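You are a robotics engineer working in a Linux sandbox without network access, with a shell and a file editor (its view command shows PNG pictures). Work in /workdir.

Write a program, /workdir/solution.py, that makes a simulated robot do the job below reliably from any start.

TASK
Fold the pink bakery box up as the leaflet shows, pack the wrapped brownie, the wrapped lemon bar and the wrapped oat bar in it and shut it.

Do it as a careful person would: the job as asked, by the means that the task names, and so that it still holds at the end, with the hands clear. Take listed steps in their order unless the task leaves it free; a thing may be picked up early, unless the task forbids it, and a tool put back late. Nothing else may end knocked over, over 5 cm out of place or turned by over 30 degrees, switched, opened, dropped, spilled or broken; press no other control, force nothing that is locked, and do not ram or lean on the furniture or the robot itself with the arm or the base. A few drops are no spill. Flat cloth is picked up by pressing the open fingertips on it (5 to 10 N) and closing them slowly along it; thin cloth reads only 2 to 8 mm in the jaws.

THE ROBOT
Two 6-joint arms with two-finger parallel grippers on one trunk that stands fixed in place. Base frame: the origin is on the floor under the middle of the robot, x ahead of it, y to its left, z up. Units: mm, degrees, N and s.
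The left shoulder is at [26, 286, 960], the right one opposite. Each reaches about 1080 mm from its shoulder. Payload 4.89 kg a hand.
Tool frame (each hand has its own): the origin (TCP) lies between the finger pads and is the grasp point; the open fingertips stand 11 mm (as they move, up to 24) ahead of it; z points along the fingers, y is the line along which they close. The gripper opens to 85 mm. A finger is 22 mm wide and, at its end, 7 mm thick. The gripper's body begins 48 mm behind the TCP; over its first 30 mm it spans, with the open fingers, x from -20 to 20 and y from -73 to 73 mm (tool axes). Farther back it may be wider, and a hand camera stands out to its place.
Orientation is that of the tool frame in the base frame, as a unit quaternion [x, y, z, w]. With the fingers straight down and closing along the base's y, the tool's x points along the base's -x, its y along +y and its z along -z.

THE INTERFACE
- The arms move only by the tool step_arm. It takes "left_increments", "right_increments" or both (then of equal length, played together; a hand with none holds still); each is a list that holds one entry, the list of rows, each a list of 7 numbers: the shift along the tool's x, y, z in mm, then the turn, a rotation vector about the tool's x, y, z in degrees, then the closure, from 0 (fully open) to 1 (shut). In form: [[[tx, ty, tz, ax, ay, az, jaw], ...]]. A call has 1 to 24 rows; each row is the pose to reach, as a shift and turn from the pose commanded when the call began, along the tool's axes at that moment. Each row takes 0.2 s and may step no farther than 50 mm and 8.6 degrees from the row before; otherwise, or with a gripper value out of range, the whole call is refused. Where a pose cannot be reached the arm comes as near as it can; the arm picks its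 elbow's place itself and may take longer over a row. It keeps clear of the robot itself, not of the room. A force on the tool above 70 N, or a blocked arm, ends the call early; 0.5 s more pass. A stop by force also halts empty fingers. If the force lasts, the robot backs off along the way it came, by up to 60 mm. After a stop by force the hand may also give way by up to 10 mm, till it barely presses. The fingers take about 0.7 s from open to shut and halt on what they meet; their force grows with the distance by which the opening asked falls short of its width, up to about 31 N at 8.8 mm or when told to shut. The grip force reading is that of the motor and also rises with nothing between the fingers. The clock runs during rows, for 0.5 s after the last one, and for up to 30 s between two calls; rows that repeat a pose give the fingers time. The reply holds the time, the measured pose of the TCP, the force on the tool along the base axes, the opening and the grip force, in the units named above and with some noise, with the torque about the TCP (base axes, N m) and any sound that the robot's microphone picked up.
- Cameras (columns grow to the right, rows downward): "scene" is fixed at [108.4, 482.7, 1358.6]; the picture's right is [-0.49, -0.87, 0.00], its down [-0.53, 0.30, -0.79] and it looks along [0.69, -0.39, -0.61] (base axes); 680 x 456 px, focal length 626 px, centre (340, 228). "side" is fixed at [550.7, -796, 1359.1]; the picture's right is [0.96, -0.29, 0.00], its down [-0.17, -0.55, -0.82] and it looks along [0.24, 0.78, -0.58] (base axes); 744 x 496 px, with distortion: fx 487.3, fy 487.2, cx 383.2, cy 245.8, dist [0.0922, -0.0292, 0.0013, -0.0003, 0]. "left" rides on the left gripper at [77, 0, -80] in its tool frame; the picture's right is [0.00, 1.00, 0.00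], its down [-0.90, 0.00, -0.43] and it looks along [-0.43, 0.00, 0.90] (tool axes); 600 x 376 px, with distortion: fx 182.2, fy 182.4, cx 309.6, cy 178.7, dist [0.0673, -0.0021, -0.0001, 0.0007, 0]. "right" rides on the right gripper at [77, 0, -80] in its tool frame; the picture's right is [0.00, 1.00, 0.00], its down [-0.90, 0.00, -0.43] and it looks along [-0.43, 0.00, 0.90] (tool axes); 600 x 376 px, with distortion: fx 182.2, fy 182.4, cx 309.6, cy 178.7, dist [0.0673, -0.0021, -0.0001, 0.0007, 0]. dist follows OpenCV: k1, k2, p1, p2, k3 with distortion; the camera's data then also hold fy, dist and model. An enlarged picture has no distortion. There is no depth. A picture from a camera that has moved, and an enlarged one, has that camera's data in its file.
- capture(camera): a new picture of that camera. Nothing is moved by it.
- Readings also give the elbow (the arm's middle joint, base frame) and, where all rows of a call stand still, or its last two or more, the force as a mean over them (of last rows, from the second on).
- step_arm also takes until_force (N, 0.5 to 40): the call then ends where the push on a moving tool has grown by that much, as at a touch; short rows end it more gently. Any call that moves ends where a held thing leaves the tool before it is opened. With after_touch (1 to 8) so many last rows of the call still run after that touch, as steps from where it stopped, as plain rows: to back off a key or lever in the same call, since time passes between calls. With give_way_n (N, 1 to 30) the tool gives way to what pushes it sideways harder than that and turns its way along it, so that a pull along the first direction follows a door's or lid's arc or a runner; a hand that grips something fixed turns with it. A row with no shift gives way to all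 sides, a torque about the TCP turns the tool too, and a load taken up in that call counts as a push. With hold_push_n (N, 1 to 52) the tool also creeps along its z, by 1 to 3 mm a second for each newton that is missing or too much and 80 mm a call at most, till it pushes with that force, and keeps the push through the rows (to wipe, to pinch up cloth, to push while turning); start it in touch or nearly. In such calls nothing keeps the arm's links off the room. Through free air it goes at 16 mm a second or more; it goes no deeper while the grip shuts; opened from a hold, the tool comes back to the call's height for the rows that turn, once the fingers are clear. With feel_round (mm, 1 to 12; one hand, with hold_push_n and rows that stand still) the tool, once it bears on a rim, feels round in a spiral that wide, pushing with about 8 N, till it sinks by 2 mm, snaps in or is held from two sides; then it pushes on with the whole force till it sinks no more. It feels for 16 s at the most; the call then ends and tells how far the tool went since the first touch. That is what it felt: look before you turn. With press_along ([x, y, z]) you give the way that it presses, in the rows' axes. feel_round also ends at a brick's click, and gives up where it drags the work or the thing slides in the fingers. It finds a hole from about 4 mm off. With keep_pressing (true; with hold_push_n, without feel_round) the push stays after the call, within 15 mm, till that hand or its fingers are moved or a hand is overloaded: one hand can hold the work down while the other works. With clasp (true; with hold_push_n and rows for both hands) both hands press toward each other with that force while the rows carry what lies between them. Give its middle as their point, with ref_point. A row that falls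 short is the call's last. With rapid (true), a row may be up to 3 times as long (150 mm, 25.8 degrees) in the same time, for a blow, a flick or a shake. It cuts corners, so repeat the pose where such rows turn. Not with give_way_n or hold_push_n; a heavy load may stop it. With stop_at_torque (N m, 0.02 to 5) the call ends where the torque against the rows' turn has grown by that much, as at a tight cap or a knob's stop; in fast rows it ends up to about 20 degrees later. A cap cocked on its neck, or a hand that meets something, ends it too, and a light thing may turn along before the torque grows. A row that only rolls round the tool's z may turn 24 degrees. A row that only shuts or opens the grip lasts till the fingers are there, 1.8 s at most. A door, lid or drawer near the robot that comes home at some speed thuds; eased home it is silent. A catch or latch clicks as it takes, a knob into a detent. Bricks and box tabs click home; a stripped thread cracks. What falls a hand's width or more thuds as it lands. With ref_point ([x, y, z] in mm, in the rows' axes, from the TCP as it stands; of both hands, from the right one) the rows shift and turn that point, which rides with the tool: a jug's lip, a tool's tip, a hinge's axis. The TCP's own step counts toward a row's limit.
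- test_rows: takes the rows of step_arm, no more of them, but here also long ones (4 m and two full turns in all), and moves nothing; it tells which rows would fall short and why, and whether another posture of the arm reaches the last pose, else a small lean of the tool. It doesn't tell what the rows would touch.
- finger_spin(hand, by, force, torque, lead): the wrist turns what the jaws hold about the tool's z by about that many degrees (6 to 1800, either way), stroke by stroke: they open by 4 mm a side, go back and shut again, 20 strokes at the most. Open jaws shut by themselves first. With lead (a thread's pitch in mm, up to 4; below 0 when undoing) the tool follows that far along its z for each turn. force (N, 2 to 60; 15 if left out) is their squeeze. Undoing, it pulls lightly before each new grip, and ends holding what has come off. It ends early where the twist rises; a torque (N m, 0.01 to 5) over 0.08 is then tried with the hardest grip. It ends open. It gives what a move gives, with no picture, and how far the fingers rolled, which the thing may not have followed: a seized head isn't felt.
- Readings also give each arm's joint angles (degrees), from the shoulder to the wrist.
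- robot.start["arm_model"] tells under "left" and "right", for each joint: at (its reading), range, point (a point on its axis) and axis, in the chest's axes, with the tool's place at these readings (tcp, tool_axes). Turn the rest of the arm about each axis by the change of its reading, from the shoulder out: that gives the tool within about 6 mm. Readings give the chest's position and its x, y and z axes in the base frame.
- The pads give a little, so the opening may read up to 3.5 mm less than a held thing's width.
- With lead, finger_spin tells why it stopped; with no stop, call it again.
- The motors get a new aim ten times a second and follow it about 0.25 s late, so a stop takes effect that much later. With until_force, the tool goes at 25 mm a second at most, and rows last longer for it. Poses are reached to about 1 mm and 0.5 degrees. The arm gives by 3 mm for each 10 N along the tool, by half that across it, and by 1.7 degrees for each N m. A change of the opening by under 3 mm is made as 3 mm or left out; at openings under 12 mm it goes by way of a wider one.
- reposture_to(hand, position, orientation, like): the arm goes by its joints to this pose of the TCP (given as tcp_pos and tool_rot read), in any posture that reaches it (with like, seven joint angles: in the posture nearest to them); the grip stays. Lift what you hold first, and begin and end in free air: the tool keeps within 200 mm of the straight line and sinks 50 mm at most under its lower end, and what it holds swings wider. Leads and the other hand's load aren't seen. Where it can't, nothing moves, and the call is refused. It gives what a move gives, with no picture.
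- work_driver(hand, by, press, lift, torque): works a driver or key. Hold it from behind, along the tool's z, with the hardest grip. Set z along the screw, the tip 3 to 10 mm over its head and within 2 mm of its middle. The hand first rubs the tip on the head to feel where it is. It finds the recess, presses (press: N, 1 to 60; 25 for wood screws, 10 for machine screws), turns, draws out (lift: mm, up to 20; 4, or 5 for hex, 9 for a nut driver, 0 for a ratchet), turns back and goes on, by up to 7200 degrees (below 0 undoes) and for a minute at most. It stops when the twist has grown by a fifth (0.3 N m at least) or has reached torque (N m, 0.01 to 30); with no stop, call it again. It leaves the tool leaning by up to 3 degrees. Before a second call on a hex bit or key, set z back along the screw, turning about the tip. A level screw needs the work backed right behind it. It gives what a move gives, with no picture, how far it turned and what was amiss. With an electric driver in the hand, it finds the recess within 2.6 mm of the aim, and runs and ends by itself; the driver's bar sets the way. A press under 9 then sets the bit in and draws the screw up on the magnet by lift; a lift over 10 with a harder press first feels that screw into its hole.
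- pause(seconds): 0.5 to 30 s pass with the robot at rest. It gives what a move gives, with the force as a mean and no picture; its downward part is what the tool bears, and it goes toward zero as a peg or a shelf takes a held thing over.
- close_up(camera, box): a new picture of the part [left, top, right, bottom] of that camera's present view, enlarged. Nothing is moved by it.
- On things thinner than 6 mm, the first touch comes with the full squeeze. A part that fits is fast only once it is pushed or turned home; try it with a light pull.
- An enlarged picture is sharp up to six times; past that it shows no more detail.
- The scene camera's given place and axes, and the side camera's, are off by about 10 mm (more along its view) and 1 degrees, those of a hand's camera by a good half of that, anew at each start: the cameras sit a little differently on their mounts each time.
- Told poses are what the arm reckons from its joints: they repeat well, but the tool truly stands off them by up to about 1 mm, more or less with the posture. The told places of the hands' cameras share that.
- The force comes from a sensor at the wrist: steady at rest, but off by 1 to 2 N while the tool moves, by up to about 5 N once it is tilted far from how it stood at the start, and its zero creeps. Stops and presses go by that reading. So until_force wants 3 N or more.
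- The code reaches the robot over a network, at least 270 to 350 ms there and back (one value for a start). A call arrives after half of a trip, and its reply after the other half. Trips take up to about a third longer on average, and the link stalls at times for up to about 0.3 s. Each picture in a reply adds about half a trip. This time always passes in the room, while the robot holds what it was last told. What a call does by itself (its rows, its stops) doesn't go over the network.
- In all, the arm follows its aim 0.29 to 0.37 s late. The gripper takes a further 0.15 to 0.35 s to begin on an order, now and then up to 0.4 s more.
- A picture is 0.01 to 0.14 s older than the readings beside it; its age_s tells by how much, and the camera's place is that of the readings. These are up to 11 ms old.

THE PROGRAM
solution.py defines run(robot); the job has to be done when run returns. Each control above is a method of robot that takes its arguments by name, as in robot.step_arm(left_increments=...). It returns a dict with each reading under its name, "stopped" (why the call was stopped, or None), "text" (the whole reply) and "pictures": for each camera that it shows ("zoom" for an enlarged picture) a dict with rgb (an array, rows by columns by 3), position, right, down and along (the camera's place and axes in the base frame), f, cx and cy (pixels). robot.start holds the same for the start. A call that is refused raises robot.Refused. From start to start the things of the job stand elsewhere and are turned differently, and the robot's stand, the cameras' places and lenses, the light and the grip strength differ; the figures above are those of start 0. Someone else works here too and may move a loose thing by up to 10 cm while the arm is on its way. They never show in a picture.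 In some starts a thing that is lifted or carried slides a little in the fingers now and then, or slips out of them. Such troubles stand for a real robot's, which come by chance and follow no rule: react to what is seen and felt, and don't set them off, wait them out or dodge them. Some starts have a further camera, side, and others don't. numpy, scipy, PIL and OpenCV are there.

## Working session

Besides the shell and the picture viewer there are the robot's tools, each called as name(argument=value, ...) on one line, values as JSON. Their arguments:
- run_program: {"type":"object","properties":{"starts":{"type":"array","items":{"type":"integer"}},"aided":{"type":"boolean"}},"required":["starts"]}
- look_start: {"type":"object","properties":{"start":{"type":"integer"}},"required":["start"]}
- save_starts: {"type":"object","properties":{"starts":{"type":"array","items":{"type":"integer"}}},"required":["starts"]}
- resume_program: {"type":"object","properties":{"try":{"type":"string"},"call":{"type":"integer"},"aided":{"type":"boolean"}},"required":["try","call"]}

Start 0 reads:
time: 0.0
left_tcp_pos: [673.0, 125.8, 985.8]
left_tool_rot: [0.0, 1.0, 0.0, 0.0]
left_contact_force: [0.0, 0.0, 0.0]
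left_torque: [0.0, 0.0, 0.0]
left_finger_gap: 85.1
left_grasp_force: 0.0
left_joint angles: [14.3, 26.7, 0.0, 79.9, 106.6, 90.0, 14.2]
left_elbow: [242.9, 365.8, 1339.9]
right_tcp_pos: [483.3, -347.2, 1042.7]
right_tool_rot: [0.0, 1.0, -0.001, 0.0]
right_contact_force: [0.0, 0.0, 0.0]
right_torque: [0.0, 0.0, 0.0]
right_finger_gap: 85.1
right_grasp_force: 0.0
right_joint angles: [-8.4, -9.8, 0.0, 113.7, 103.9, 90.1, -8.4]
right_elbow: [-11.1, -402.0, 1379.1]
chest position: [-0.2, -0.2, 960.2]
chest axes: [[1.0, 0.0, 0.0], [0.0, 1.0, 0.0], [0.0, 0.0, 1.0]]
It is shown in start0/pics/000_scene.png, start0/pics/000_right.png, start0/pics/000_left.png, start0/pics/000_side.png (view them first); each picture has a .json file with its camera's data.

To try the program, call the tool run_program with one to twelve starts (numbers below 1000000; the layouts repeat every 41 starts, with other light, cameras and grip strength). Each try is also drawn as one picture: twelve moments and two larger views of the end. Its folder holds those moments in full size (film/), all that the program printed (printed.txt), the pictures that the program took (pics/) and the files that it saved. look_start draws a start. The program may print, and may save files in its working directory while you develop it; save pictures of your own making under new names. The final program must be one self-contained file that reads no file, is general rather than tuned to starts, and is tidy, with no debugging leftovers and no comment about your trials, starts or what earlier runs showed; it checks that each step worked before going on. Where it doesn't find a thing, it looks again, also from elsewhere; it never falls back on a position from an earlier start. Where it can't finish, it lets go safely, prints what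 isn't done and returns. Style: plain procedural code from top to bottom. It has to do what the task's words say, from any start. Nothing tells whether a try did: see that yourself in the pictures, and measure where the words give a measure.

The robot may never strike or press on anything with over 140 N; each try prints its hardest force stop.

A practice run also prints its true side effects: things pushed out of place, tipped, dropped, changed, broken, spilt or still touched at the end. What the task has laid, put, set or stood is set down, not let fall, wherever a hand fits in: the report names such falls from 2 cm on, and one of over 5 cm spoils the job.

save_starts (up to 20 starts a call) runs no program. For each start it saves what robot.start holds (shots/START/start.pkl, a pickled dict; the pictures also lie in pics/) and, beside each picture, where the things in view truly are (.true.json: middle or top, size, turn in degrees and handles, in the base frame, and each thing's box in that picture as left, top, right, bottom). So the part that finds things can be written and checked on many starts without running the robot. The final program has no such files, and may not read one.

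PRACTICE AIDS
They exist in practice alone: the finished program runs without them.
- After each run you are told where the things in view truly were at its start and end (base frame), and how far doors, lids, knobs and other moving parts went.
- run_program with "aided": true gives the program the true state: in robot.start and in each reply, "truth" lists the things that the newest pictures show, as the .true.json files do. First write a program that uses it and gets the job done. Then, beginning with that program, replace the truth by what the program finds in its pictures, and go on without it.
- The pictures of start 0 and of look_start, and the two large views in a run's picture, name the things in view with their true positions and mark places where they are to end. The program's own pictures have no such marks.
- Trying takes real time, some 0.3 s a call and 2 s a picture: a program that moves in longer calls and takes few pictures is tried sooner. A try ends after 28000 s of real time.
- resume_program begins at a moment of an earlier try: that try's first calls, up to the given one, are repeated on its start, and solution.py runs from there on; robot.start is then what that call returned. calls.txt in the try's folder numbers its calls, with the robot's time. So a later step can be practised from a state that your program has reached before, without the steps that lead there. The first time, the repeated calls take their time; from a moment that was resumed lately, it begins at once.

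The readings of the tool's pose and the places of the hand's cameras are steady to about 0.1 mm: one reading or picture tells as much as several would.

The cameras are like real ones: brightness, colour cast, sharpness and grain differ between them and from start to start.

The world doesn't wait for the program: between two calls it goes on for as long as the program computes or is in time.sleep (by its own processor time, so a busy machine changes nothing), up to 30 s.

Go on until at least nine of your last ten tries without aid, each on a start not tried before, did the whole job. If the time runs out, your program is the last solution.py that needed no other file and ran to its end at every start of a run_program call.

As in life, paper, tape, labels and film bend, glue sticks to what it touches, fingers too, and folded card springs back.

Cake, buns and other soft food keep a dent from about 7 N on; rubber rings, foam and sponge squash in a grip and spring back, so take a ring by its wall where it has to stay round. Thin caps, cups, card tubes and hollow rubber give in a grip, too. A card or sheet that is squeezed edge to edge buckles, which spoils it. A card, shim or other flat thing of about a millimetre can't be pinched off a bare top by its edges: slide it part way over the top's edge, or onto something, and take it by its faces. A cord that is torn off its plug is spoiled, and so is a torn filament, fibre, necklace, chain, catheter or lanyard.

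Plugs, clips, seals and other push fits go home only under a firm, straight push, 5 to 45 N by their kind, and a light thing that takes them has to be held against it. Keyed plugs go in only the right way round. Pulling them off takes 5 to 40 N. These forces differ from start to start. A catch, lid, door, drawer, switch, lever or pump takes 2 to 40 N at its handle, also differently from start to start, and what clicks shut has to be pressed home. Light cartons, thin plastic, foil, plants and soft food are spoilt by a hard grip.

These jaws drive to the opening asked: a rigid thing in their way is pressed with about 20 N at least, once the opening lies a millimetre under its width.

```bash
cd /workdir; ls -laR . | head -50; cat start0/pics/*.json; nproc; free -g
```

```text
.:
total 16
drwxr-xr-x  4 agent agent 4096 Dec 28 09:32 .
drwxr-xr-x 22 root  root  4096 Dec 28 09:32 ..
drwxr-xr-x  2 agent agent 4096 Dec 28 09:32 pics
drwxr-xr-x  3 agent agent 4096 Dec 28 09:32 start0

./pics:
total 8
drwxr-xr-x 2 agent agent 4096 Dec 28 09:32 .
drwxr-xr-x 4 agent agent 4096 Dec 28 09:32 ..

./start0:
total 12
drwxr-xr-x 3 agent agent 4096 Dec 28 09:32 .
drwxr-xr-x 4 agent agent 4096 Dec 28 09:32 ..
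drwxr-xr-x 2 agent agent 4096 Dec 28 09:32 pics

./start0/pics:
total 1620
drwxr-xr-x 2 agent agent   4096 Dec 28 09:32 .
drwxr-xr-x 3 agent agent   4096 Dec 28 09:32 ..
-rw-r--r-- 1 agent agent    269 Jan  1  1970 000_left.json
-rw-r--r-- 1 agent agent 299321 Jan  1  1970 000_left.png
-rw-r--r-- 1 agent agent    275 Jan  1  1970 000_right.json
-rw-r--r-- 1 agent agent 355149 Jan  1  1970 000_right.png
-rw-r--r-- 1 agent agent    197 Jan  1  1970 000_scene.json
-rw-r--r-- 1 agent agent 427065 Jan  1  1970 000_scene.png
-rw-r--r-- 1 agent agent    276 Jan  1  1970 000_side.json
-rw-r--r-- 1 agent agent 543924 Jan  1  1970 000_side.png
{"position": [595.9, 126.0, 1066.1], "right": [0.0, 1.0, 0.0001], "down": [0.9031, -0.0001, 0.4295], "along": [0.4295, 0.0001, -0.9031], "f": 182.2, "cx": 309.6, "cy": 178.7, "fy": 182.4, "dist": [0.0673, -0.0021, -0.0001, 0.0007, 0], "model": "radial", "age_s": 0.055}{"position": [406.6, -346.4, 1122.9], "right": [-0.0006, 1.0, -0.0009], "down": [0.9028, 0.0009, 0.4302], "along": [0.4302, -0.0006, -0.9028], "f": 182.2, "cx": 309.6, "cy": 178.7, "fy": 182.4, "dist": [0.0673, -0.0021, -0.0001, 0.0007, 0], "model": "radial", "age_s": 0.051}{"position": [108.4, 482.7, 1358.6], "right": [-0.4893, -0.8721, 0.0], "down": [-0.5326, 0.2988, -0.7919], "along": [0.6906, -0.3875, -0.6107], "f": 626.4, "cx": 340.0, "cy": 228.0, "age_s": 0.105}{"position": [550.7, -796.0, 1359.1], "right": [0.9557, -0.2943, 0.0], "down": [-0.1699, -0.5516, -0.8166], "along": [0.2404, 0.7804, -0.5772], "f": 487.3, "cx": 383.2, "cy": 245.8, "fy": 487.2, "dist": [0.0922, -0.0292, 0.0013, -0.0003, 0], "model": "radial", "age_s": 0.065}2
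               total        used        free      shared  buff/cache   available
Mem:               3           0           3           0           0           3
Swap:              0           0           0
```

View /workdir/start0/pics/000_scene.png

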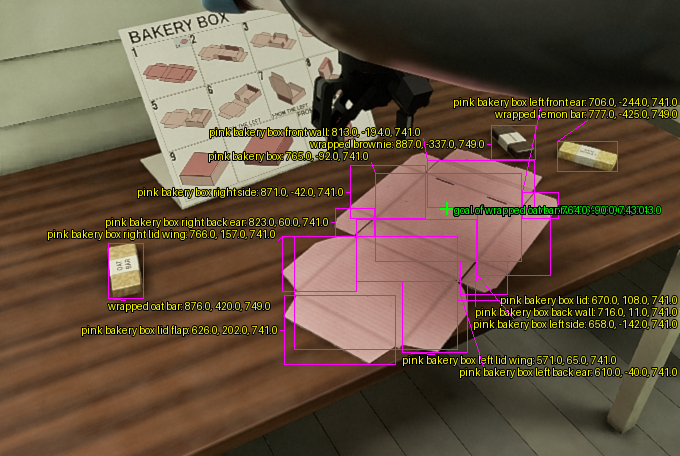

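View /workdir/start0/pics/000_right.png

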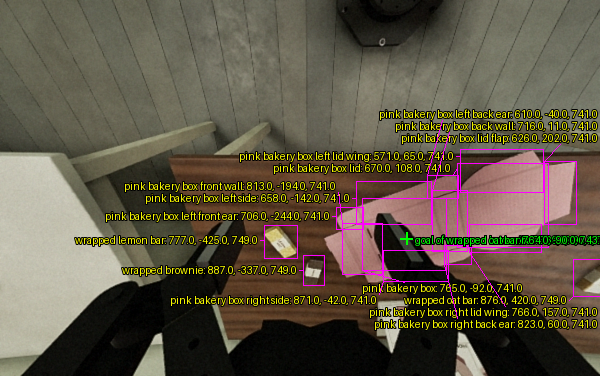

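View /workdir/start0/pics/000_left.png

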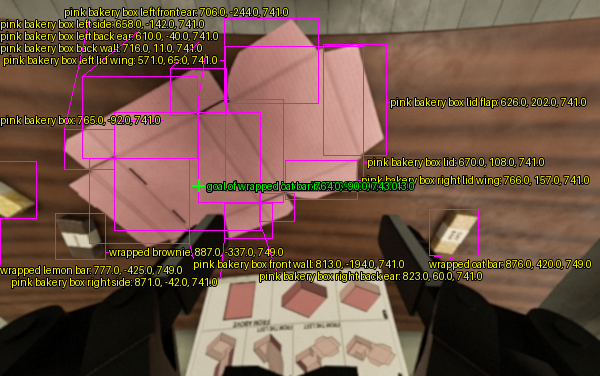

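View /workdir/start0/pics/000_side.png

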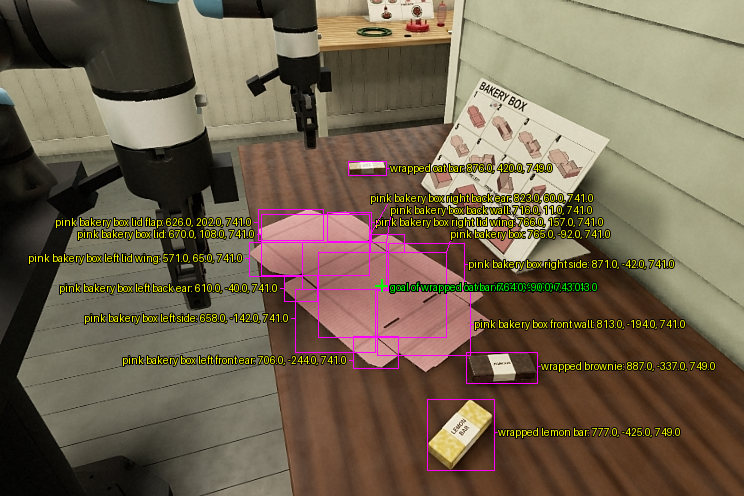

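save_starts(starts=[0,1,2,3,4,5,6,7,8,9,10,11,12,13,14,15,16,17,18,19])

```text
shots/0: start.pkl, pics/000_scene.true.json, pics/000_right.true.json, pics/000_left.true.json, pics/000_side.true.json
shots/1: start.pkl, pics/000_scene.true.json, pics/000_right.true.json, pics/000_left.true.json, pics/000_side.true.json
shots/2: start.pkl, pics/000_scene.true.json, pics/000_right.true.json, pics/000_left.true.json, pics/000_side.true.json
shots/3: start.pkl, pics/000_scene.true.json, pics/000_right.true.json, pics/000_left.true.json, pics/000_side.true.json
shots/4: start.pkl, pics/000_scene.true.json, pics/000_right.true.json, pics/000_left.true.json, pics/000_side.true.json
shots/5: start.pkl, pics/000_scene.true.json, pics/000_right.true.json, pics/000_left.true.json, pics/000_side.true.json
shots/6: start.pkl, pics/000_scene.true.json, pics/000_right.true.json, pics/000_left.true.json, pics/000_side.true.json
shots/7: start.pkl, pics/000_scene.true.json, pics/000_right.true.json, pics/000_left.true.json, pics/000_side.true.json
shots/8: start.pkl, pics/000_scene.true.json, pics/000_right.true.json, pics/000_left.true.json, pics/000_side.true.json
shots/9: start.pkl, pics/000_scene.true.json, pics/000_right.true.json, pics/000_left.true.json, pics/000_side.true.json
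shots/10: start.pkl, pics/000_scene.true.json, pics/000_right.true.json, pics/000_left.true.json, pics/000_side.true.json
shots/11: start.pkl, pics/000_scene.true.json, pics/000_right.true.json, pics/000_left.true.json, pics/000_side.true.json
shots/12: start.pkl, pics/000_scene.true.json, pics/000_right.true.json, pics/000_left.true.json, pics/000_side.true.json
shots/13: start.pkl, pics/000_scene.true.json, pics/000_right.true.json, pics/000_left.true.json, pics/000_side.true.json
shots/14: start.pkl, pics/000_scene.true.json, pics/000_right.true.json, pics/000_left.true.json, pics/000_side.true.json
shots/15: start.pkl, pics/000_scene.true.json, pics/000_right.true.json, pics/000_left.true.json, pics/000_side.true.json
shots/16: start.pkl, pics/000_scene.true.json, pics/000_right.true.json, pics/000_left.true.json, pics/000_side.true.json
shots/17: start.pkl, pics/000_scene.true.json, pics/000_right.true.json, pics/000_left.true.json, pics/000_side.true.json
shots/18: start.pkl, pics/000_scene.true.json, pics/000_right.true.json, pics/000_left.true.json, pics/000_side.true.json
shots/19: start.pkl, pics/000_scene.true.json, pics/000_right.true.json, pics/000_left.true.json, pics/000_side.true.json
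```

save_starts(starts=[20,21,22,23,24,25,26,27,28,29,30,31,32,33,34,35,36,37,38,39])

```text
shots/20: start.pkl, pics/000_scene.true.json, pics/000_right.true.json, pics/000_left.true.json, pics/000_side.true.json
shots/21: start.pkl, pics/000_scene.true.json, pics/000_right.true.json, pics/000_left.true.json, pics/000_side.true.json
shots/22: start.pkl, pics/000_scene.true.json, pics/000_right.true.json, pics/000_left.true.json, pics/000_side.true.json
shots/23: start.pkl, pics/000_scene.true.json, pics/000_right.true.json, pics/000_left.true.json, pics/000_side.true.json
shots/24: start.pkl, pics/000_scene.true.json, pics/000_right.true.json, pics/000_left.true.json, pics/000_side.true.json
shots/25: start.pkl, pics/000_scene.true.json, pics/000_right.true.json, pics/000_left.true.json, pics/000_side.true.json
shots/26: start.pkl, pics/000_scene.true.json, pics/000_right.true.json, pics/000_left.true.json, pics/000_side.true.json
shots/27: start.pkl, pics/000_scene.true.json, pics/000_right.true.json, pics/000_left.true.json, pics/000_side.true.json
shots/28: start.pkl, pics/000_scene.true.json, pics/000_right.true.json, pics/000_left.true.json, pics/000_side.true.json
shots/29: start.pkl, pics/000_scene.true.json, pics/000_right.true.json, pics/000_left.true.json, pics/000_side.true.json
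shots/30: start.pkl, pics/000_scene.true.json, pics/000_right.true.json, pics/000_left.true.json, pics/000_side.true.json
shots/31: start.pkl, pics/000_scene.true.json, pics/000_right.true.json, pics/000_left.true.json, pics/000_side.true.json
shots/32: start.pkl, pics/000_scene.true.json, pics/000_right.true.json, pics/000_left.true.json, pics/000_side.true.json
shots/33: start.pkl, pics/000_scene.true.json, pics/000_right.true.json, pics/000_left.true.json, pics/000_side.true.json
shots/34: start.pkl, pics/000_scene.true.json, pics/000_right.true.json, pics/000_left.true.json, pics/000_side.true.json
shots/35: start.pkl, pics/000_scene.true.json, pics/000_right.true.json, pics/000_left.true.json, pics/000_side.true.json
shots/36: start.pkl, pics/000_scene.true.json, pics/000_right.true.json, pics/000_left.true.json, pics/000_side.true.json
shots/37: start.pkl, pics/000_scene.true.json, pics/000_right.true.json, pics/000_left.true.json, pics/000_side.true.json
shots/38: start.pkl, pics/000_scene.true.json, pics/000_right.true.json, pics/000_left.true.json, pics/000_side.true.json
shots/39: start.pkl, pics/000_scene.true.json, pics/000_right.true.json, pics/000_left.true.json, pics/000_side.true.json
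```

```bash
cd /workdir; ls -R shots/0; cat shots/0/pics/000_scene.true.json; echo; python3 -c "
import pickle
s=pickle.load(open('shots/0/start.pkl','rb'))
for k,v in s.items():
    if k=='pictures':
        for c,p in v.items(): print(c,{kk:(vv if kk!='rgb' else vv.shape) for kk,vv in p.items()})
    else: print(k,':',v)
"; python3 -V; pip list 2>/dev/null
```

```text
shots/0:
pics
start.pkl

shots/0/pics:
000_left.json
000_left.png
000_left.true.json
000_right.json
000_right.png
000_right.true.json
000_scene.json
000_scene.png
000_scene.true.json
000_side.json
000_side.png
000_side.true.json
{"time_s": 0.0, "things": [{"name": "pink bakery box", "centre": [765.0, -92.0, 741.0], "size": [183.0, 173.0, 3.0], "yaw": 25.0, "tilt": 0, "foot_top_z": [740.0, 743.0], "box": [375, 173, 521, 261]}, {"name": "wrapped brownie", "centre": [887.0, -337.0, 749.0], "size": [100.0, 40.0, 18.0], "yaw": 168.0, "tilt": 0, "foot_top_z": [740.0, 758.0], "box": [491, 125, 535, 159]}, {"name": "pink bakery box inside", "top": [764.0, -90.0, 743.0], "size": [156.0, 136.0], "yaw": 25.0}, {"name": "wrapped lemon bar", "centre": [777.0, -425.0, 749.0], "size": [100.0, 40.0, 18.0], "yaw": 30.0, "tilt": 0, "foot_top_z": [740.0, 758.0], "box": [557, 141, 617, 171]}, {"name": "wrapped oat bar", "centre": [876.0, 420.0, 749.0], "size": [100.0, 40.0, 18.0], "yaw": -9.0, "tilt": 0, "foot_top_z": [740.0, 758.0], "box": [108, 243, 143, 298]}, {"name": "pink bakery box lid", "centre": [670.0, 108.0, 741.0], "moves": "turns", "axis": [0.9, 0.43, 0.0], "pivot": [705.0, 34.0, 741.0], "now": 0.0, "shut_open": [90.0, 0.0], "box": [294, 236, 457, 349]}, {"name": "pink bakery box lid flap", "centre": [626.0, 202.0, 741.0], "handles": [[620.0, 215.0, 741.0]], "moves": "turns", "axis": [0.9, 0.43, 0.0], "pivot":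 [636.0, 182.0, 741.0], "now": 0.0, "shut_open": [90.0, 0.0], "box": [284, 295, 395, 364]}, {"name": "pink bakery box right lid wing", "centre": [766.0, 157.0, 741.0], "handles": [[776.0, 175.0, 741.0]], "moves": "turns", "axis": [0.43, -0.9, 0.0], "pivot": [749.0, 145.0, 741.0], "now": 0.0, "shut_open": [90.0, 0.0], "box": [282, 236, 356, 291]}, {"name": "pink bakery box left lid wing", "centre": [571.0, 65.0, 741.0], "handles": [[551.0, 70.0, 741.0]], "moves": "turns", "axis": [-0.43, 0.9, 0.0], "pivot": [592.0, 71.0, 741.0], "now": 0.0, "shut_open": [90.0, 0.0], "box": [402, 281, 467, 352]}, {"name": "pink bakery box back wall", "centre": [716.0, 11.0, 741.0], "moves": "turns", "axis": [0.9, 0.43, 0.0], "pivot": [728.0, -14.0, 741.0], "now": -0.0, "shut_open": [90.0, 0.0], "box": [356, 219, 476, 281]}, {"name": "pink bakery box right back ear", "centre": [823.0, 60.0, 741.0], "handles": [[810.0, 79.0, 741.0]], "moves": "turns", "axis": [0.9, 0.43, 0.0], "pivot": [837.0, 34.0, 741.0], "now": 0.0, "shut_open": [90.0, 0.0], "box": [335, 208, 374, 236]}, {"name": "pink bakery box left back ear", "centre": [610.0, -40.0, 741.0], "handles": [[610.0, -15.0, 741.0]], "moves": "turns", "axis": [0.9, 0.43, 0.0], "pivot": [622.0, -67.0, 741.0], "now": 0.0, "shut_open": [90.0, 0.0], "box": [460, 261, 507, 294]}, {"name": "pink bakery box right side", "centre": [871.0, -42.0, 741.0], "moves": "turns", "axis": [0.43, -0.9, 0.0], "pivot": [847.0, -53.0, 741.0], "now": 0.0, "shut_open": [90.0, 0.0], "box": [350, 165, 425, 218]}, {"name": "pink bakery box left side", "centre": [658.0, -142.0, 741.0], "moves": "turns", "axis": [-0.43, 0.9, 0.0], "pivot": [682.0, -131.0, 741.0], "now": 0.0, "shut_open": [90.0, 0.0], "box": [477, 208, 550, 275]}, {"name": "pink bakery box left front ear",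 "centre": [706.0, -244.0, 741.0], "handles": [[725.0, -260.0, 741.0]], "moves": "turns", "axis": [-0.9, -0.43, 0.0], "pivot": [693.0, -218.0, 741.0], "now": -0.0, "shut_open": [90.0, 0.0], "box": [522, 192, 558, 218]}, {"name": "pink bakery box front wall", "centre": [813.0, -194.0, 741.0], "moves": "turns", "axis": [-0.9, -0.43, 0.0], "pivot": [801.0, -170.0, 741.0], "now": -0.0, "shut_open": [90.0, 0.0], "box": [427, 160, 534, 207]}]}
stopped : None
text : time: 0.0
left_tcp_pos: [673.0, 125.8, 985.8]
left_tool_rot: [0.0, 1.0, 0.0, 0.0]
left_contact_force: [0.0, 0.0, 0.0]
left_torque: [0.0, 0.0, 0.0]
left_finger_gap: 85.1
left_grasp_force: 0.0
left_joint angles: [14.3, 26.7, 0.0, 79.9, 106.6, 90.0, 14.2]
left_elbow: [242.9, 365.8, 1339.9]
right_tcp_pos: [483.3, -347.2, 1042.7]
right_tool_rot: [0.0, 1.0, -0.001, 0.0]
right_contact_force: [0.0, 0.0, 0.0]
right_torque: [0.0, 0.0, 0.0]
right_finger_gap: 85.1
right_grasp_force: 0.0
right_joint angles: [-8.4, -9.8, 0.0, 113.7, 103.9, 90.1, -8.4]
right_elbow: [-11.1, -402.0, 1379.1]
chest position: [-0.2, -0.2, 960.2]
chest axes: [[1.0, 0.0, 0.0], [0.0, 1.0, 0.0], [0.0, 0.0, 1.0]]
time : 0.0
left_tcp_pos : [673.0, 125.8, 985.8]
left_tool_rot : [0.0, 1.0, 0.0, 0.0]
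left_contact_force : [0.0, 0.0, 0.0]
left_torque : [0.0, 0.0, 0.0]
left_finger_gap : 85.1
left_grasp_force : 0.0
left_joint angles : [14.3, 26.7, 0.0, 79.9, 106.6, 90.0, 14.2]
left_elbow : [242.9, 365.8, 1339.9]
right_tcp_pos : [483.3, -347.2, 1042.7]
right_tool_rot : [0.0, 1.0, -0.001, 0.0]
right_contact_force : [0.0, 0.0, 0.0]
right_torque : [0.0, 0.0, 0.0]
right_finger_gap : 85.1
right_grasp_force : 0.0
right_joint angles : [-8.4, -9.8, 0.0, 113.7, 103.9, 90.1, -8.4]
right_elbow : [-11.1, -402.0, 1379.1]
chest position : [-0.2, -0.2, 960.2]
chest axes : [[1.0, 0.0, 0.0], [0.0, 1.0, 0.0], [0.0, 0.0, 1.0]]
scene {'position': array([ 108.4,  482.7, 1358.6]), 'right': array([-0.4893, -0.8721,  0.    ]), 'down': array([-0.5326,  0.2988, -0.7919]), 'along': array([ 0.6906, -0.3875, -0.6107]), 'f': 626.4, 'cx': 340.0, 'cy': 228.0, 'age_s': 0.105, 'rgb': (456, 680, 3)}
right {'position': array([ 406.6, -346.4, 1122.9]), 'right': array([-6.e-04,  1.e+00, -9.e-04]), 'down': array([9.028e-01, 9.000e-04, 4.302e-01]), 'along': array([ 4.302e-01, -6.000e-04, -9.028e-01]), 'f': 182.2, 'cx': 309.6, 'cy': 178.7, 'fy': 182.4, 'dist': array([ 0.0673, -0.0021, -0.0001,  0.0007,  0.    ]), 'model': 'radial', 'age_s': 0.051, 'rgb': (376, 600, 3)}
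left {'position': array([ 595.9,  126. , 1066.1]), 'right': array([0.e+00, 1.e+00, 1.e-04]), 'down': array([ 9.031e-01, -1.000e-04,  4.295e-01]), 'along': array([ 4.295e-01,  1.000e-04, -9.031e-01]), 'f': 182.2, 'cx': 309.6, 'cy': 178.7, 'fy': 182.4, 'dist': array([ 0.0673, -0.0021, -0.0001,  0.0007,  0.    ]), 'model': 'radial', 'age_s': 0.055, 'rgb': (376, 600, 3)}
side {'position': array([ 550.7, -796. , 1359.1]), 'right': array([ 0.9557, -0.2943,  0.    ]), 'down': array([-0.1699, -0.5516, -0.8166]), 'along': array([ 0.2404,  0.7804, -0.5772]), 'f': 487.3, 'cx': 383.2, 'cy': 245.8, 'fy': 487.2, 'dist': array([ 0.0922, -0.0292,  0.0013, -0.0003,  0.    ]), 'model': 'radial', 'age_s': 0.065, 'rgb': (496, 744, 3)}
arm_model : {'left': {'at': [14.26, 26.68, 0.0, 79.89, 106.56, 90.0, 14.25], 'range': [[-170.0, 170.0], [-95.0, 112.0], [0.0, 0.0], [2.0, 164.0], [-66.0, 273.0], [-170.0, 170.0], [-175.0, 175.0]], 'point': [[60.0, 420.0, 0.0], [26.0, 286.3, 0.0], [26.0, 286.3, 0.0], [243.3, 366.2, 379.7], [607.4, 273.6, 267.9], [576.1, 150.6, 267.9], [673.0, 125.9, 167.9]], 'axis': [[0.0, 0.0, -1.0], [0.2463, 0.9692, 0.0], [0.0, 0.0, 0.0], [0.2463, 0.9692, 0.0], [-0.2463, -0.9692, 0.0], [0.9692, -0.2463, -0.0002], [0.0002, -0.0001, 1.0]], 'slides': [False, False, False, False, False, False, False], 'tcp': [673.0, 125.9, 25.9], 'tool_axes': [[-1.0, 0.0003, 0.0002], [0.0003, 1.0, 0.0001], [-0.0002, 0.0001, -1.0]]}, 'right': {'at': [-8.41, -9.82, 0.0, 113.72, 103.92, 90.05, -8.4], 'range': [[-170.0, 170.0], [-95.0, 112.0], [0.0, 0.0], [2.0, 164.0], [-66.0, 273.0], [-170.0, 170.0], [-175.0, 175.0]], 'point': [[60.0, -420.0, 0.0], [80.2, -283.5, 0.0], [80.2, -283.5, 0.0], [-10.7, -402.5, 418.8], [365.7, -458.1, 324.7], [384.3, -332.5, 324.7], [483.3, -347.2, 224.7]], 'axis': [[0.0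, 0.0, 1.0], [0.1462, 0.9893, 0.0], [0.0, 0.0, 0.0], [0.1462, 0.9893, 0.0], [-0.1462, -0.9893, 0.0], [-0.9893, 0.1462, -0.0004], [0.0003, -0.001, -1.0]], 'slides': [False, False, False, False, False, False, False], 'tcp': [483.3, -347.3, 82.7], 'tool_axes': [[-1.0, 0.0001, -0.0003], [0.0001, 1.0, -0.001], [0.0003, -0.001, -1.0]]}}
Python 3.13.15
```

```bash
cd /workdir; python3 -c "
import json,pickle,glob
import numpy as np
for s in range(40):
    th={}
    for f in glob.glob(f'shots/{s}/pics/*.true.json'):
        for t in json.load(open(f))['things']: th[t['name']]=t
    st=pickle.load(open(f'shots/{s}/start.pkl','rb'))
    b=th['pink bakery box']; l=th['pink bakery box lid']
    d=np.array(l['centre'])-np.array(b['centre'])
    print(s,b['centre'],b['size'],b['yaw'],'liddir',round(np.degrees(np.arctan2(d[1],d[0]))),th['pink bakery box inside']['size'],[ (th[n]['centre'][:2],th[n]['yaw']) if n in th else None for n in ['wrapped brownie','wrapped lemon bar','wrapped oat bar']], list(st['pictures'].keys())[3:], len(th))
"
python3 -c "
import cv2,scipy,numpy;print(cv2.__version__,scipy.__version__,numpy.__version__)
import matplotlib"
python3 -c "
from PIL import Image
ims=[Image.open(f'shots/{s}/pics/000_scene.png') for s in range(12)]
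W,H=680,456
o=Image.new('RGB',(W*3,H*4))
for i,m in enumerate(ims): o.paste(m,((i%3)*W,(i//3)*H))
o.save('pics/scenes.png')
"
```

```text
0 [765.0, -92.0, 741.0] [183.0, 173.0, 3.0] 25.0 liddir 115 [156.0, 136.0] [([887.0, -337.0], 168.0), ([777.0, -425.0], 30.0), ([876.0, 420.0], -9.0)] ['side'] 16
1 [752.0, -117.0, 741.0] [183.0, 173.0, 3.0] 29.0 liddir 119 [156.0, 136.0] [([734.0, -433.0], -66.0), ([887.0, -386.0], -19.0), ([680.0, 301.0], -21.0)] ['side'] 16
2 [754.0, -43.0, 741.0] [183.0, 173.0, 3.0] 24.0 liddir 114 [156.0, 136.0] [([700.0, -426.0], -53.0), ([757.0, -323.0], 170.0), ([719.0, 385.0], 54.0)] ['side'] 16
3 [743.0, -79.0, 741.0] [183.0, 173.0, 3.0] 12.0 liddir 102 [156.0, 136.0] [([747.0, -396.0], -3.0), ([904.0, -330.0], -84.0), ([813.0, 405.0], -46.0)] ['side'] 16
4 [789.0, -56.0, 741.0] [183.0, 173.0, 3.0] -9.0 liddir 81 [156.0, 136.0] [([665.0, -305.0], 13.0), ([805.0, -415.0], -99.0), ([856.0, 369.0], -151.0)] ['side'] 14
5 [776.0, -44.0, 741.0] [183.0, 173.0, 3.0] 17.0 liddir 107 [156.0, 136.0] [([830.0, -517.0], 20.0), ([631.0, -361.0], -68.0), ([714.0, 414.0], 140.0)] ['side'] 15
6 [693.0, -51.0, 741.0] [183.0, 173.0, 3.0] 17.0 liddir 107 [156.0, 136.0] [([650.0, -351.0], 96.0), ([859.0, -368.0], -178.0), ([823.0, 374.0], 159.0)] ['side'] 16
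7 [785.0, -33.0, 741.0] [183.0, 173.0, 3.0] 165.0 liddir -104 [156.0, 136.0] [([757.0, -455.0], 149.0), ([1036.0, -387.0], -22.0), ([858.0, 234.0], 22.0)] ['side'] 16
8 [749.0, -199.0, 741.0] [183.0, 173.0, 3.0] -9.0 liddir 81 [156.0, 136.0] [([904.0, -455.0], -164.0), ([643.0, -468.0], 144.0), ([768.0, 283.0], -114.0)] ['side'] 16
9 [840.0, -107.0, 741.0] [183.0, 173.0, 3.0] 165.0 liddir -105 [156.0, 136.0] [([641.0, -441.0], 75.0), ([884.0, -519.0], -136.0), ([697.0, 299.0], 121.0)] ['side'] 12
10 [773.0, -70.0, 741.0] [183.0, 173.0, 3.0] 25.0 liddir 115 [156.0, 136.0] [([739.0, -384.0], -125.0), ([944.0, -370.0], -60.0), ([737.0, 347.0], 26.0)] ['side'] 16
11 [838.0, -84.0, 741.0] [183.0, 173.0, 3.0] 38.0 liddir 128 [156.0, 136.0] [([934.0, -440.0], 149.0), ([610.0, -397.0], 120.0), ([939.0, 160.0], 17.0)] ['side'] 13
12 [778.0, -126.0, 741.0] [183.0, 173.0, 3.0] 17.0 liddir 107 [156.0, 136.0] [([710.0, -490.0], -121.0), ([963.0, -353.0], -37.0), ([694.0, 325.0], -61.0)] ['side'] 15
13 [699.0, 151.0, 741.0] [183.0, 173.0, 3.0] -165.0 liddir -75 [156.0, 136.0] [([757.0, -249.0], 22.0), ([814.0, -401.0], -65.0), ([605.0, 435.0], -115.0)] ['side'] 16
14 [758.0, -124.0, 741.0] [183.0, 173.0, 3.0] 4.0 liddir 94 [156.0, 136.0] [([796.0, -482.0], -5.0), ([932.0, -378.0], 97.0), ([790.0, 288.0], 134.0)] ['side'] 16
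15 [755.0, -74.0, 741.0] [183.0, 173.0, 3.0] 16.0 liddir 106 [156.0, 136.0] [([596.0, -274.0], 97.0), ([862.0, -399.0], -5.0), ([658.0, 455.0], -129.0)] ['side'] 16
16 [782.0, -12.0, 741.0] [183.0, 173.0, 3.0] -29.0 liddir 61 [156.0, 136.0] [([706.0, -427.0], -84.0), ([842.0, -437.0], -72.0), ([673.0, 353.0], 29.0)] ['side'] 16
17 [789.0, -154.0, 741.0] [183.0, 173.0, 3.0] -20.0 liddir 69 [156.0, 136.0] [([739.0, -523.0], -2.0), ([939.0, -396.0], -82.0), ([774.0, 294.0], 85.0)] ['side'] 16
18 [777.0, -113.0, 741.0] [183.0, 173.0, 3.0] 29.0 liddir 119 [156.0, 136.0] [([678.0, -402.0], -92.0), ([822.0, -379.0], -136.0), ([711.0, 349.0], -128.0)] ['side'] 16
19 [721.0, -169.0, 741.0] [183.0, 173.0, 3.0] 19.0 liddir 109 [156.0, 136.0] [([936.0, -368.0], -130.0), ([756.0, -475.0], 139.0), ([630.0, 335.0], 96.0)] ['side'] 16
20 [751.0, 19.0, 741.0] [183.0, 173.0, 3.0] 166.0 liddir -104 [156.0, 136.0] [([625.0, -408.0], -177.0), ([744.0, -475.0], 79.0), ([667.0, 417.0], 146.0)] ['side'] 16
21 [730.0, -130.0, 741.0] [183.0, 173.0, 3.0] 31.0 liddir 121 [156.0, 136.0] [([641.0, -402.0], 135.0), ([946.0, -366.0], -29.0), ([668.0, 384.0], -138.0)] ['side'] 16
22 [699.0, -182.0, 741.0] [183.0, 173.0, 3.0] 29.0 liddir 119 [156.0, 136.0] [([605.0, -554.0], -60.0), ([776.0, -450.0], -28.0), ([820.0, 253.0], -107.0)] ['side'] 15
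23 [733.0, 96.0, 741.0] [183.0, 173.0, 3.0] 168.0 liddir -102 [156.0, 136.0] [([623.0, -316.0], 38.0), ([816.0, -327.0], 162.0), ([736.0, 380.0], 11.0)] ['side'] 16
24 [774.0, -93.0, 741.0] [183.0, 173.0, 3.0] 10.0 liddir 100 [156.0, 136.0] [([736.0, -413.0], 174.0), ([913.0, -370.0], -176.0), ([994.0, 361.0], 56.0)] ['side'] 16
25 [762.0, 64.0, 741.0] [183.0, 173.0, 3.0] -177.0 liddir -86 [156.0, 136.0] [([720.0, -383.0], -151.0), ([860.0, -390.0], 106.0), ([918.0, 296.0], -100.0)] ['side'] 16
26 [811.0, -173.0, 741.0] [183.0, 173.0, 3.0] 2.0 liddir 92 [156.0, 136.0] [([962.0, -421.0], -61.0), ([807.0, -493.0], -152.0), ([806.0, 301.0], 175.0)] ['side'] 16
27 [774.0, -91.0, 741.0] [183.0, 173.0, 3.0] -5.0 liddir 85 [156.0, 136.0] [([707.0, -362.0], -150.0), ([907.0, -420.0], 102.0), ([652.0, 375.0], 153.0)] ['side'] 16
28 [744.0, -142.0, 741.0] [183.0, 173.0, 3.0] 31.0 liddir 122 [156.0, 136.0] [([602.0, -349.0], 178.0), ([823.0, -428.0], -105.0), ([763.0, 311.0], 72.0)] ['side'] 16
29 [780.0, -229.0, 741.0] [183.0, 173.0, 3.0] 6.0 liddir 96 [156.0, 136.0] [([645.0, -497.0], 71.0), ([992.0, -483.0], 166.0), ([822.0, 232.0], 74.0)] ['side'] 16
30 [806.0, -30.0, 741.0] [183.0, 173.0, 3.0] 33.0 liddir 123 [156.0, 136.0] [([727.0, -286.0], 179.0), ([950.0, -308.0], -9.0), ([794.0, 332.0], 117.0)] ['side'] 16
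31 [714.0, 223.0, 741.0] [183.0, 173.0, 3.0] -136.0 liddir -46 [156.0, 136.0] [([762.0, -187.0], 15.0), ([866.0, -200.0], 79.0), ([672.0, 522.0], 140.0)] ['side'] 16
32 [757.0, -50.0, 741.0] [183.0, 173.0, 3.0] -174.0 liddir -84 [156.0, 136.0] [([728.0, -479.0], 52.0), ([945.0, -496.0], 41.0), ([995.0, 212.0], -73.0)] ['side'] 14
33 [750.0, -138.0, 741.0] [183.0, 173.0, 3.0] 18.0 liddir 108 [156.0, 136.0] [([653.0, -414.0], 100.0), ([885.0, -456.0], -52.0), ([841.0, 312.0], -83.0)] ['side'] 16
34 [815.0, -41.0, 741.0] [183.0, 173.0, 3.0] 14.0 liddir 104 [156.0, 136.0] [([625.0, -385.0], -75.0), ([813.0, -309.0], 9.0), ([826.0, 381.0], -177.0)] ['side'] 16
35 [796.0, -126.0, 741.0] [183.0, 173.0, 3.0] 52.0 liddir 142 [156.0, 136.0] [([672.0, -328.0], 165.0), ([824.0, -406.0], 100.0), ([883.0, 229.0], 130.0)] ['side'] 14
36 [802.0, -159.0, 741.0] [183.0, 173.0, 3.0] -3.0 liddir 87 [156.0, 136.0] [([714.0, -438.0], 87.0), ([965.0, -415.0], 106.0), ([881.0, 334.0], 95.0)] ['side'] 15
37 [709.0, 116.0, 741.0] [183.0, 173.0, 3.0] 148.0 liddir -122 [156.0, 136.0] [([825.0, -340.0], -18.0), ([689.0, -460.0], 49.0), ([713.0, 408.0], -156.0)] ['side'] 16
38 [806.0, -151.0, 741.0] [183.0, 173.0, 3.0] -3.0 liddir 87 [156.0, 136.0] [([911.0, -421.0], 149.0), ([775.0, -482.0], 163.0), ([904.0, 288.0], 111.0)] ['side'] 15
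39 [688.0, -14.0, 741.0] [183.0, 173.0, 3.0] -7.0 liddir 84 [156.0, 136.0] [([663.0, -330.0], 109.0), ([811.0, -389.0], 17.0), ([835.0, 448.0], -147.0)] ['side'] 16
4.12.0 1.16.1 2.3.5Traceback (most recent call last):
  File "<string>", line 3, in <module>
    import matplotlib
ModuleNotFoundError: No module named 'matplotlib'
```

View /workdir/pics/scenes.png

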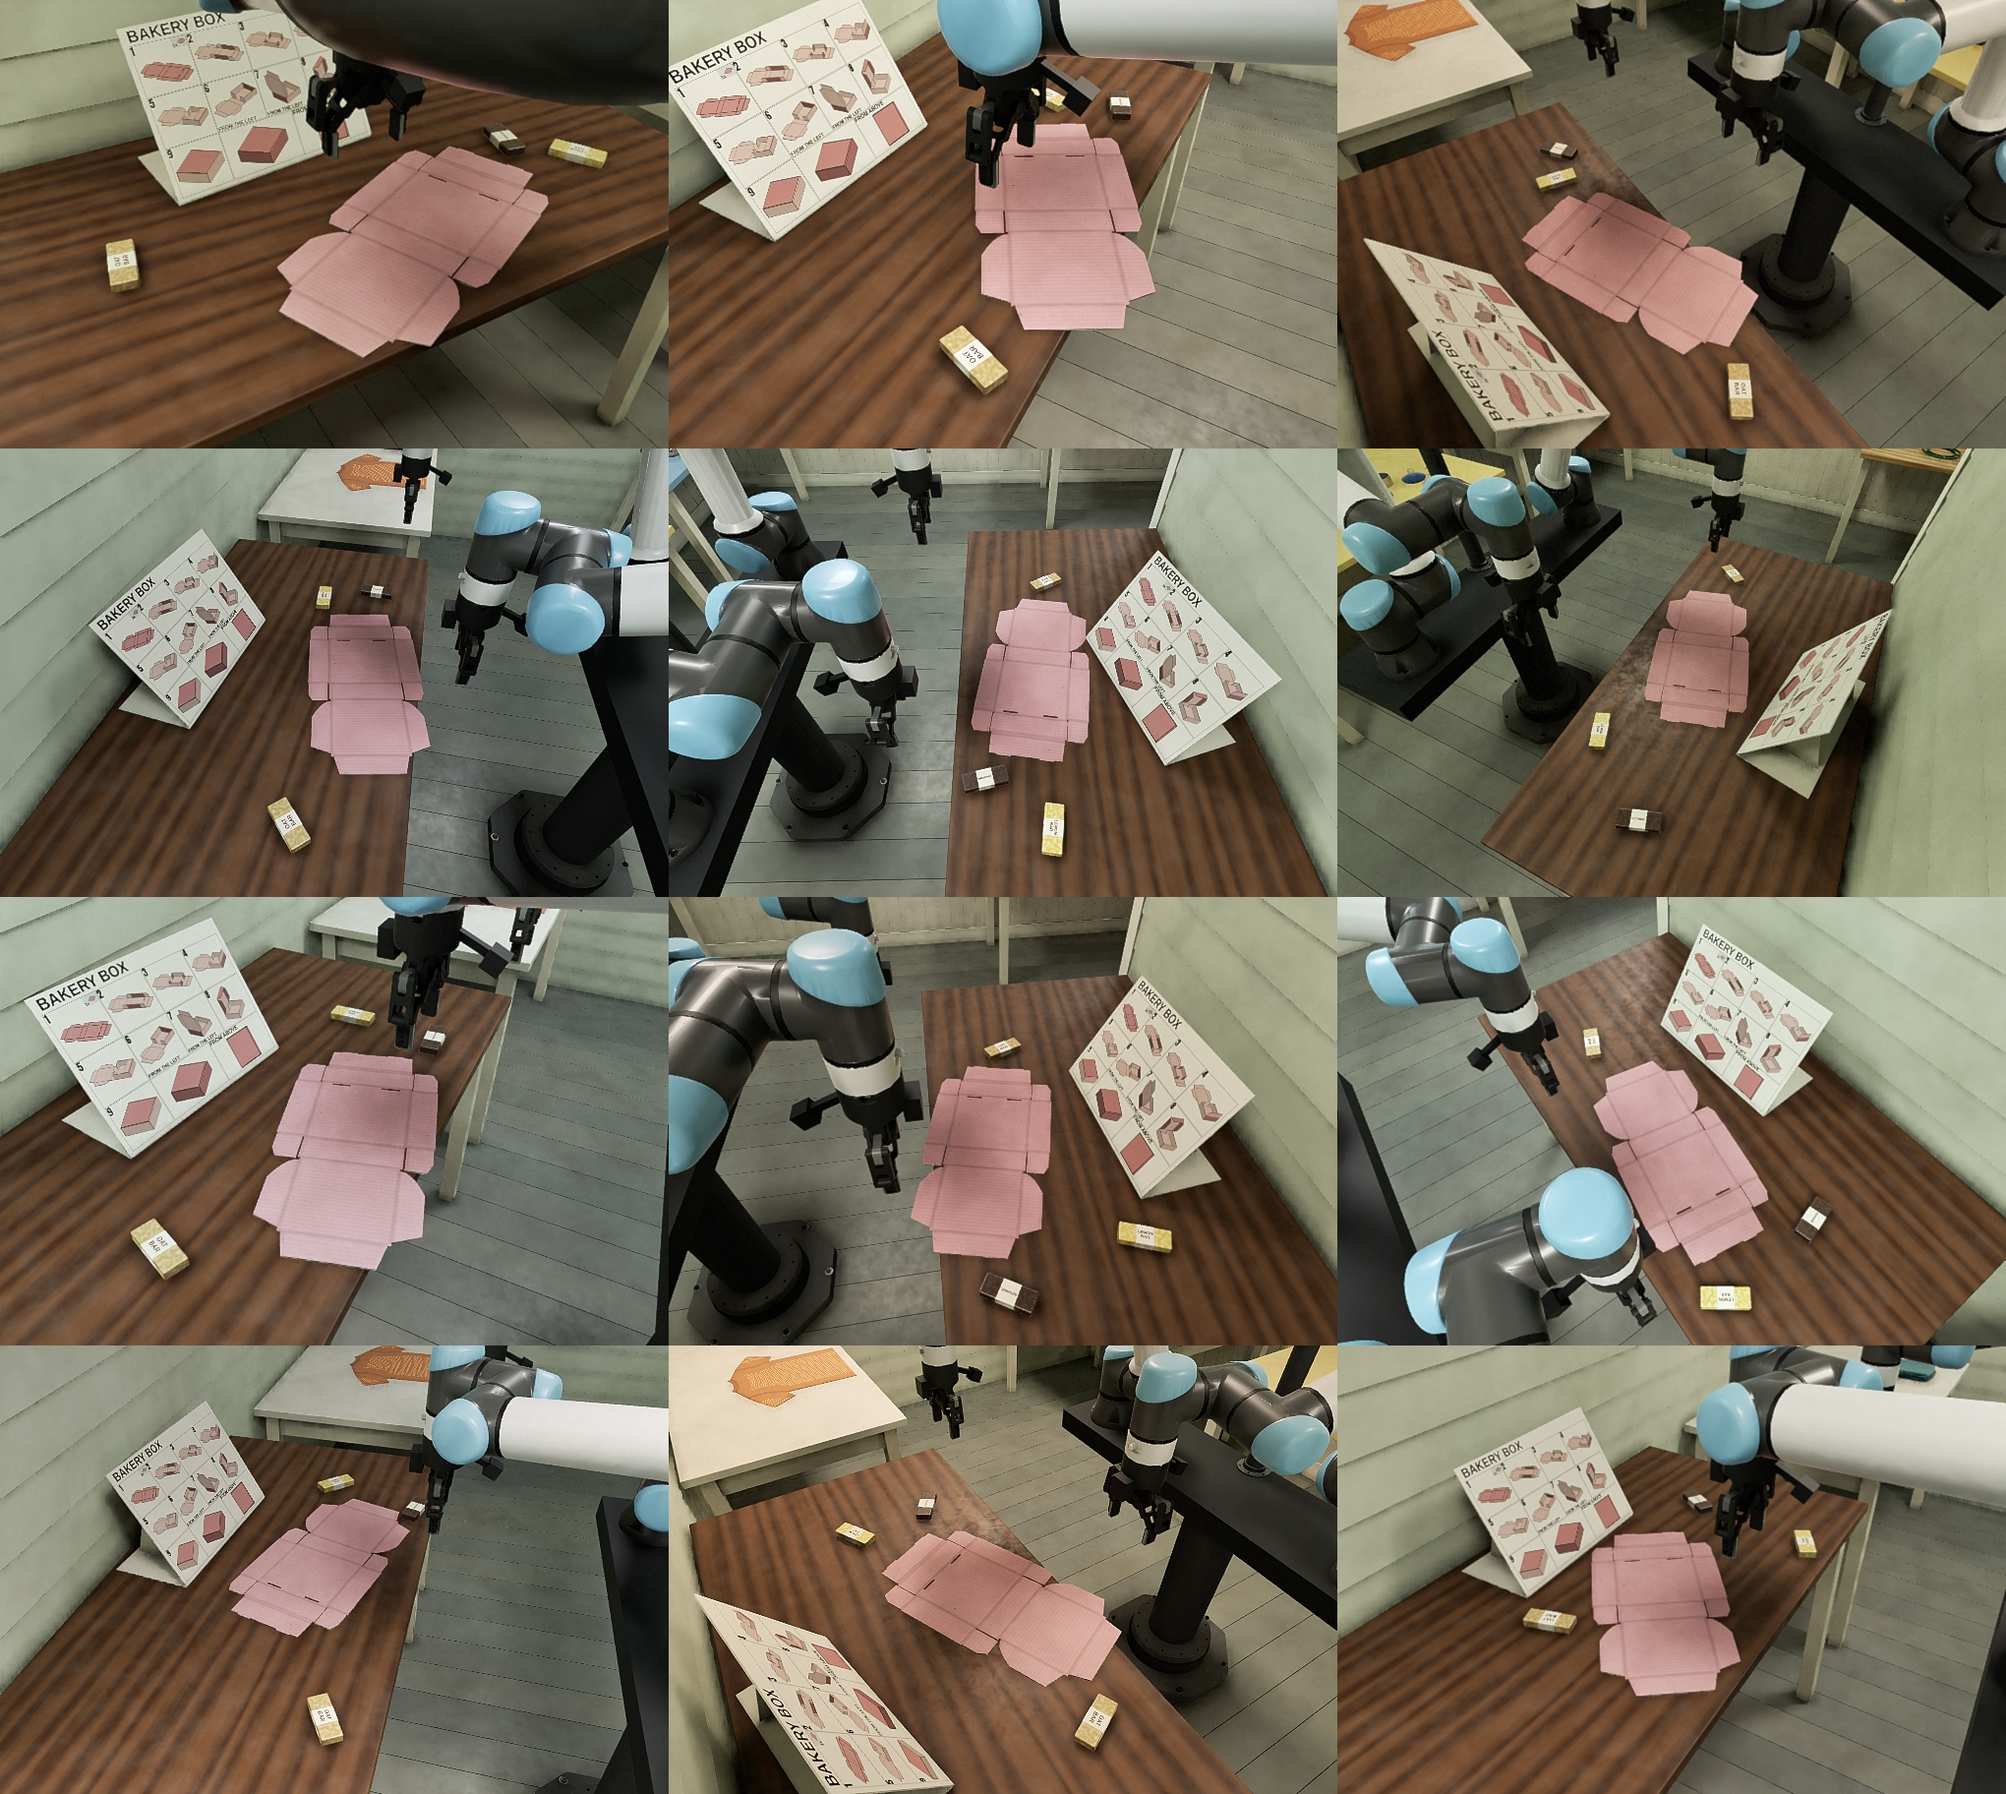

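```bash
cd /workdir; cat > solution.py <<'EOF'
import numpy as np
from PIL import Image
def run(robot):
    boxes={'a':[20,20,290,270],'b':[30,70,150,170],'c':[130,30,250,130],'d':[55,125,175,225],'e':[150,70,270,170],'f':[85,170,225,270],'g':[180,110,300,210],
    'h':[250,150,460,290],'i':[250,250,460,390], 'j':[310,150,430,230]}
    for k,b in boxes.items():
        r=robot.close_up(camera='scene',box=b)
        p=r['pictures']['zoom']
        print(k,p['rgb'].shape,{kk:v for kk,v in p.items() if kk!='rgb'})
        Image.fromarray(p['rgb']).save(f'z_{k}.png')
    print(r['text'])
    print(robot.start.get('truth'))
    print(dir(robot))
EOF
```

```text
(no output)
```

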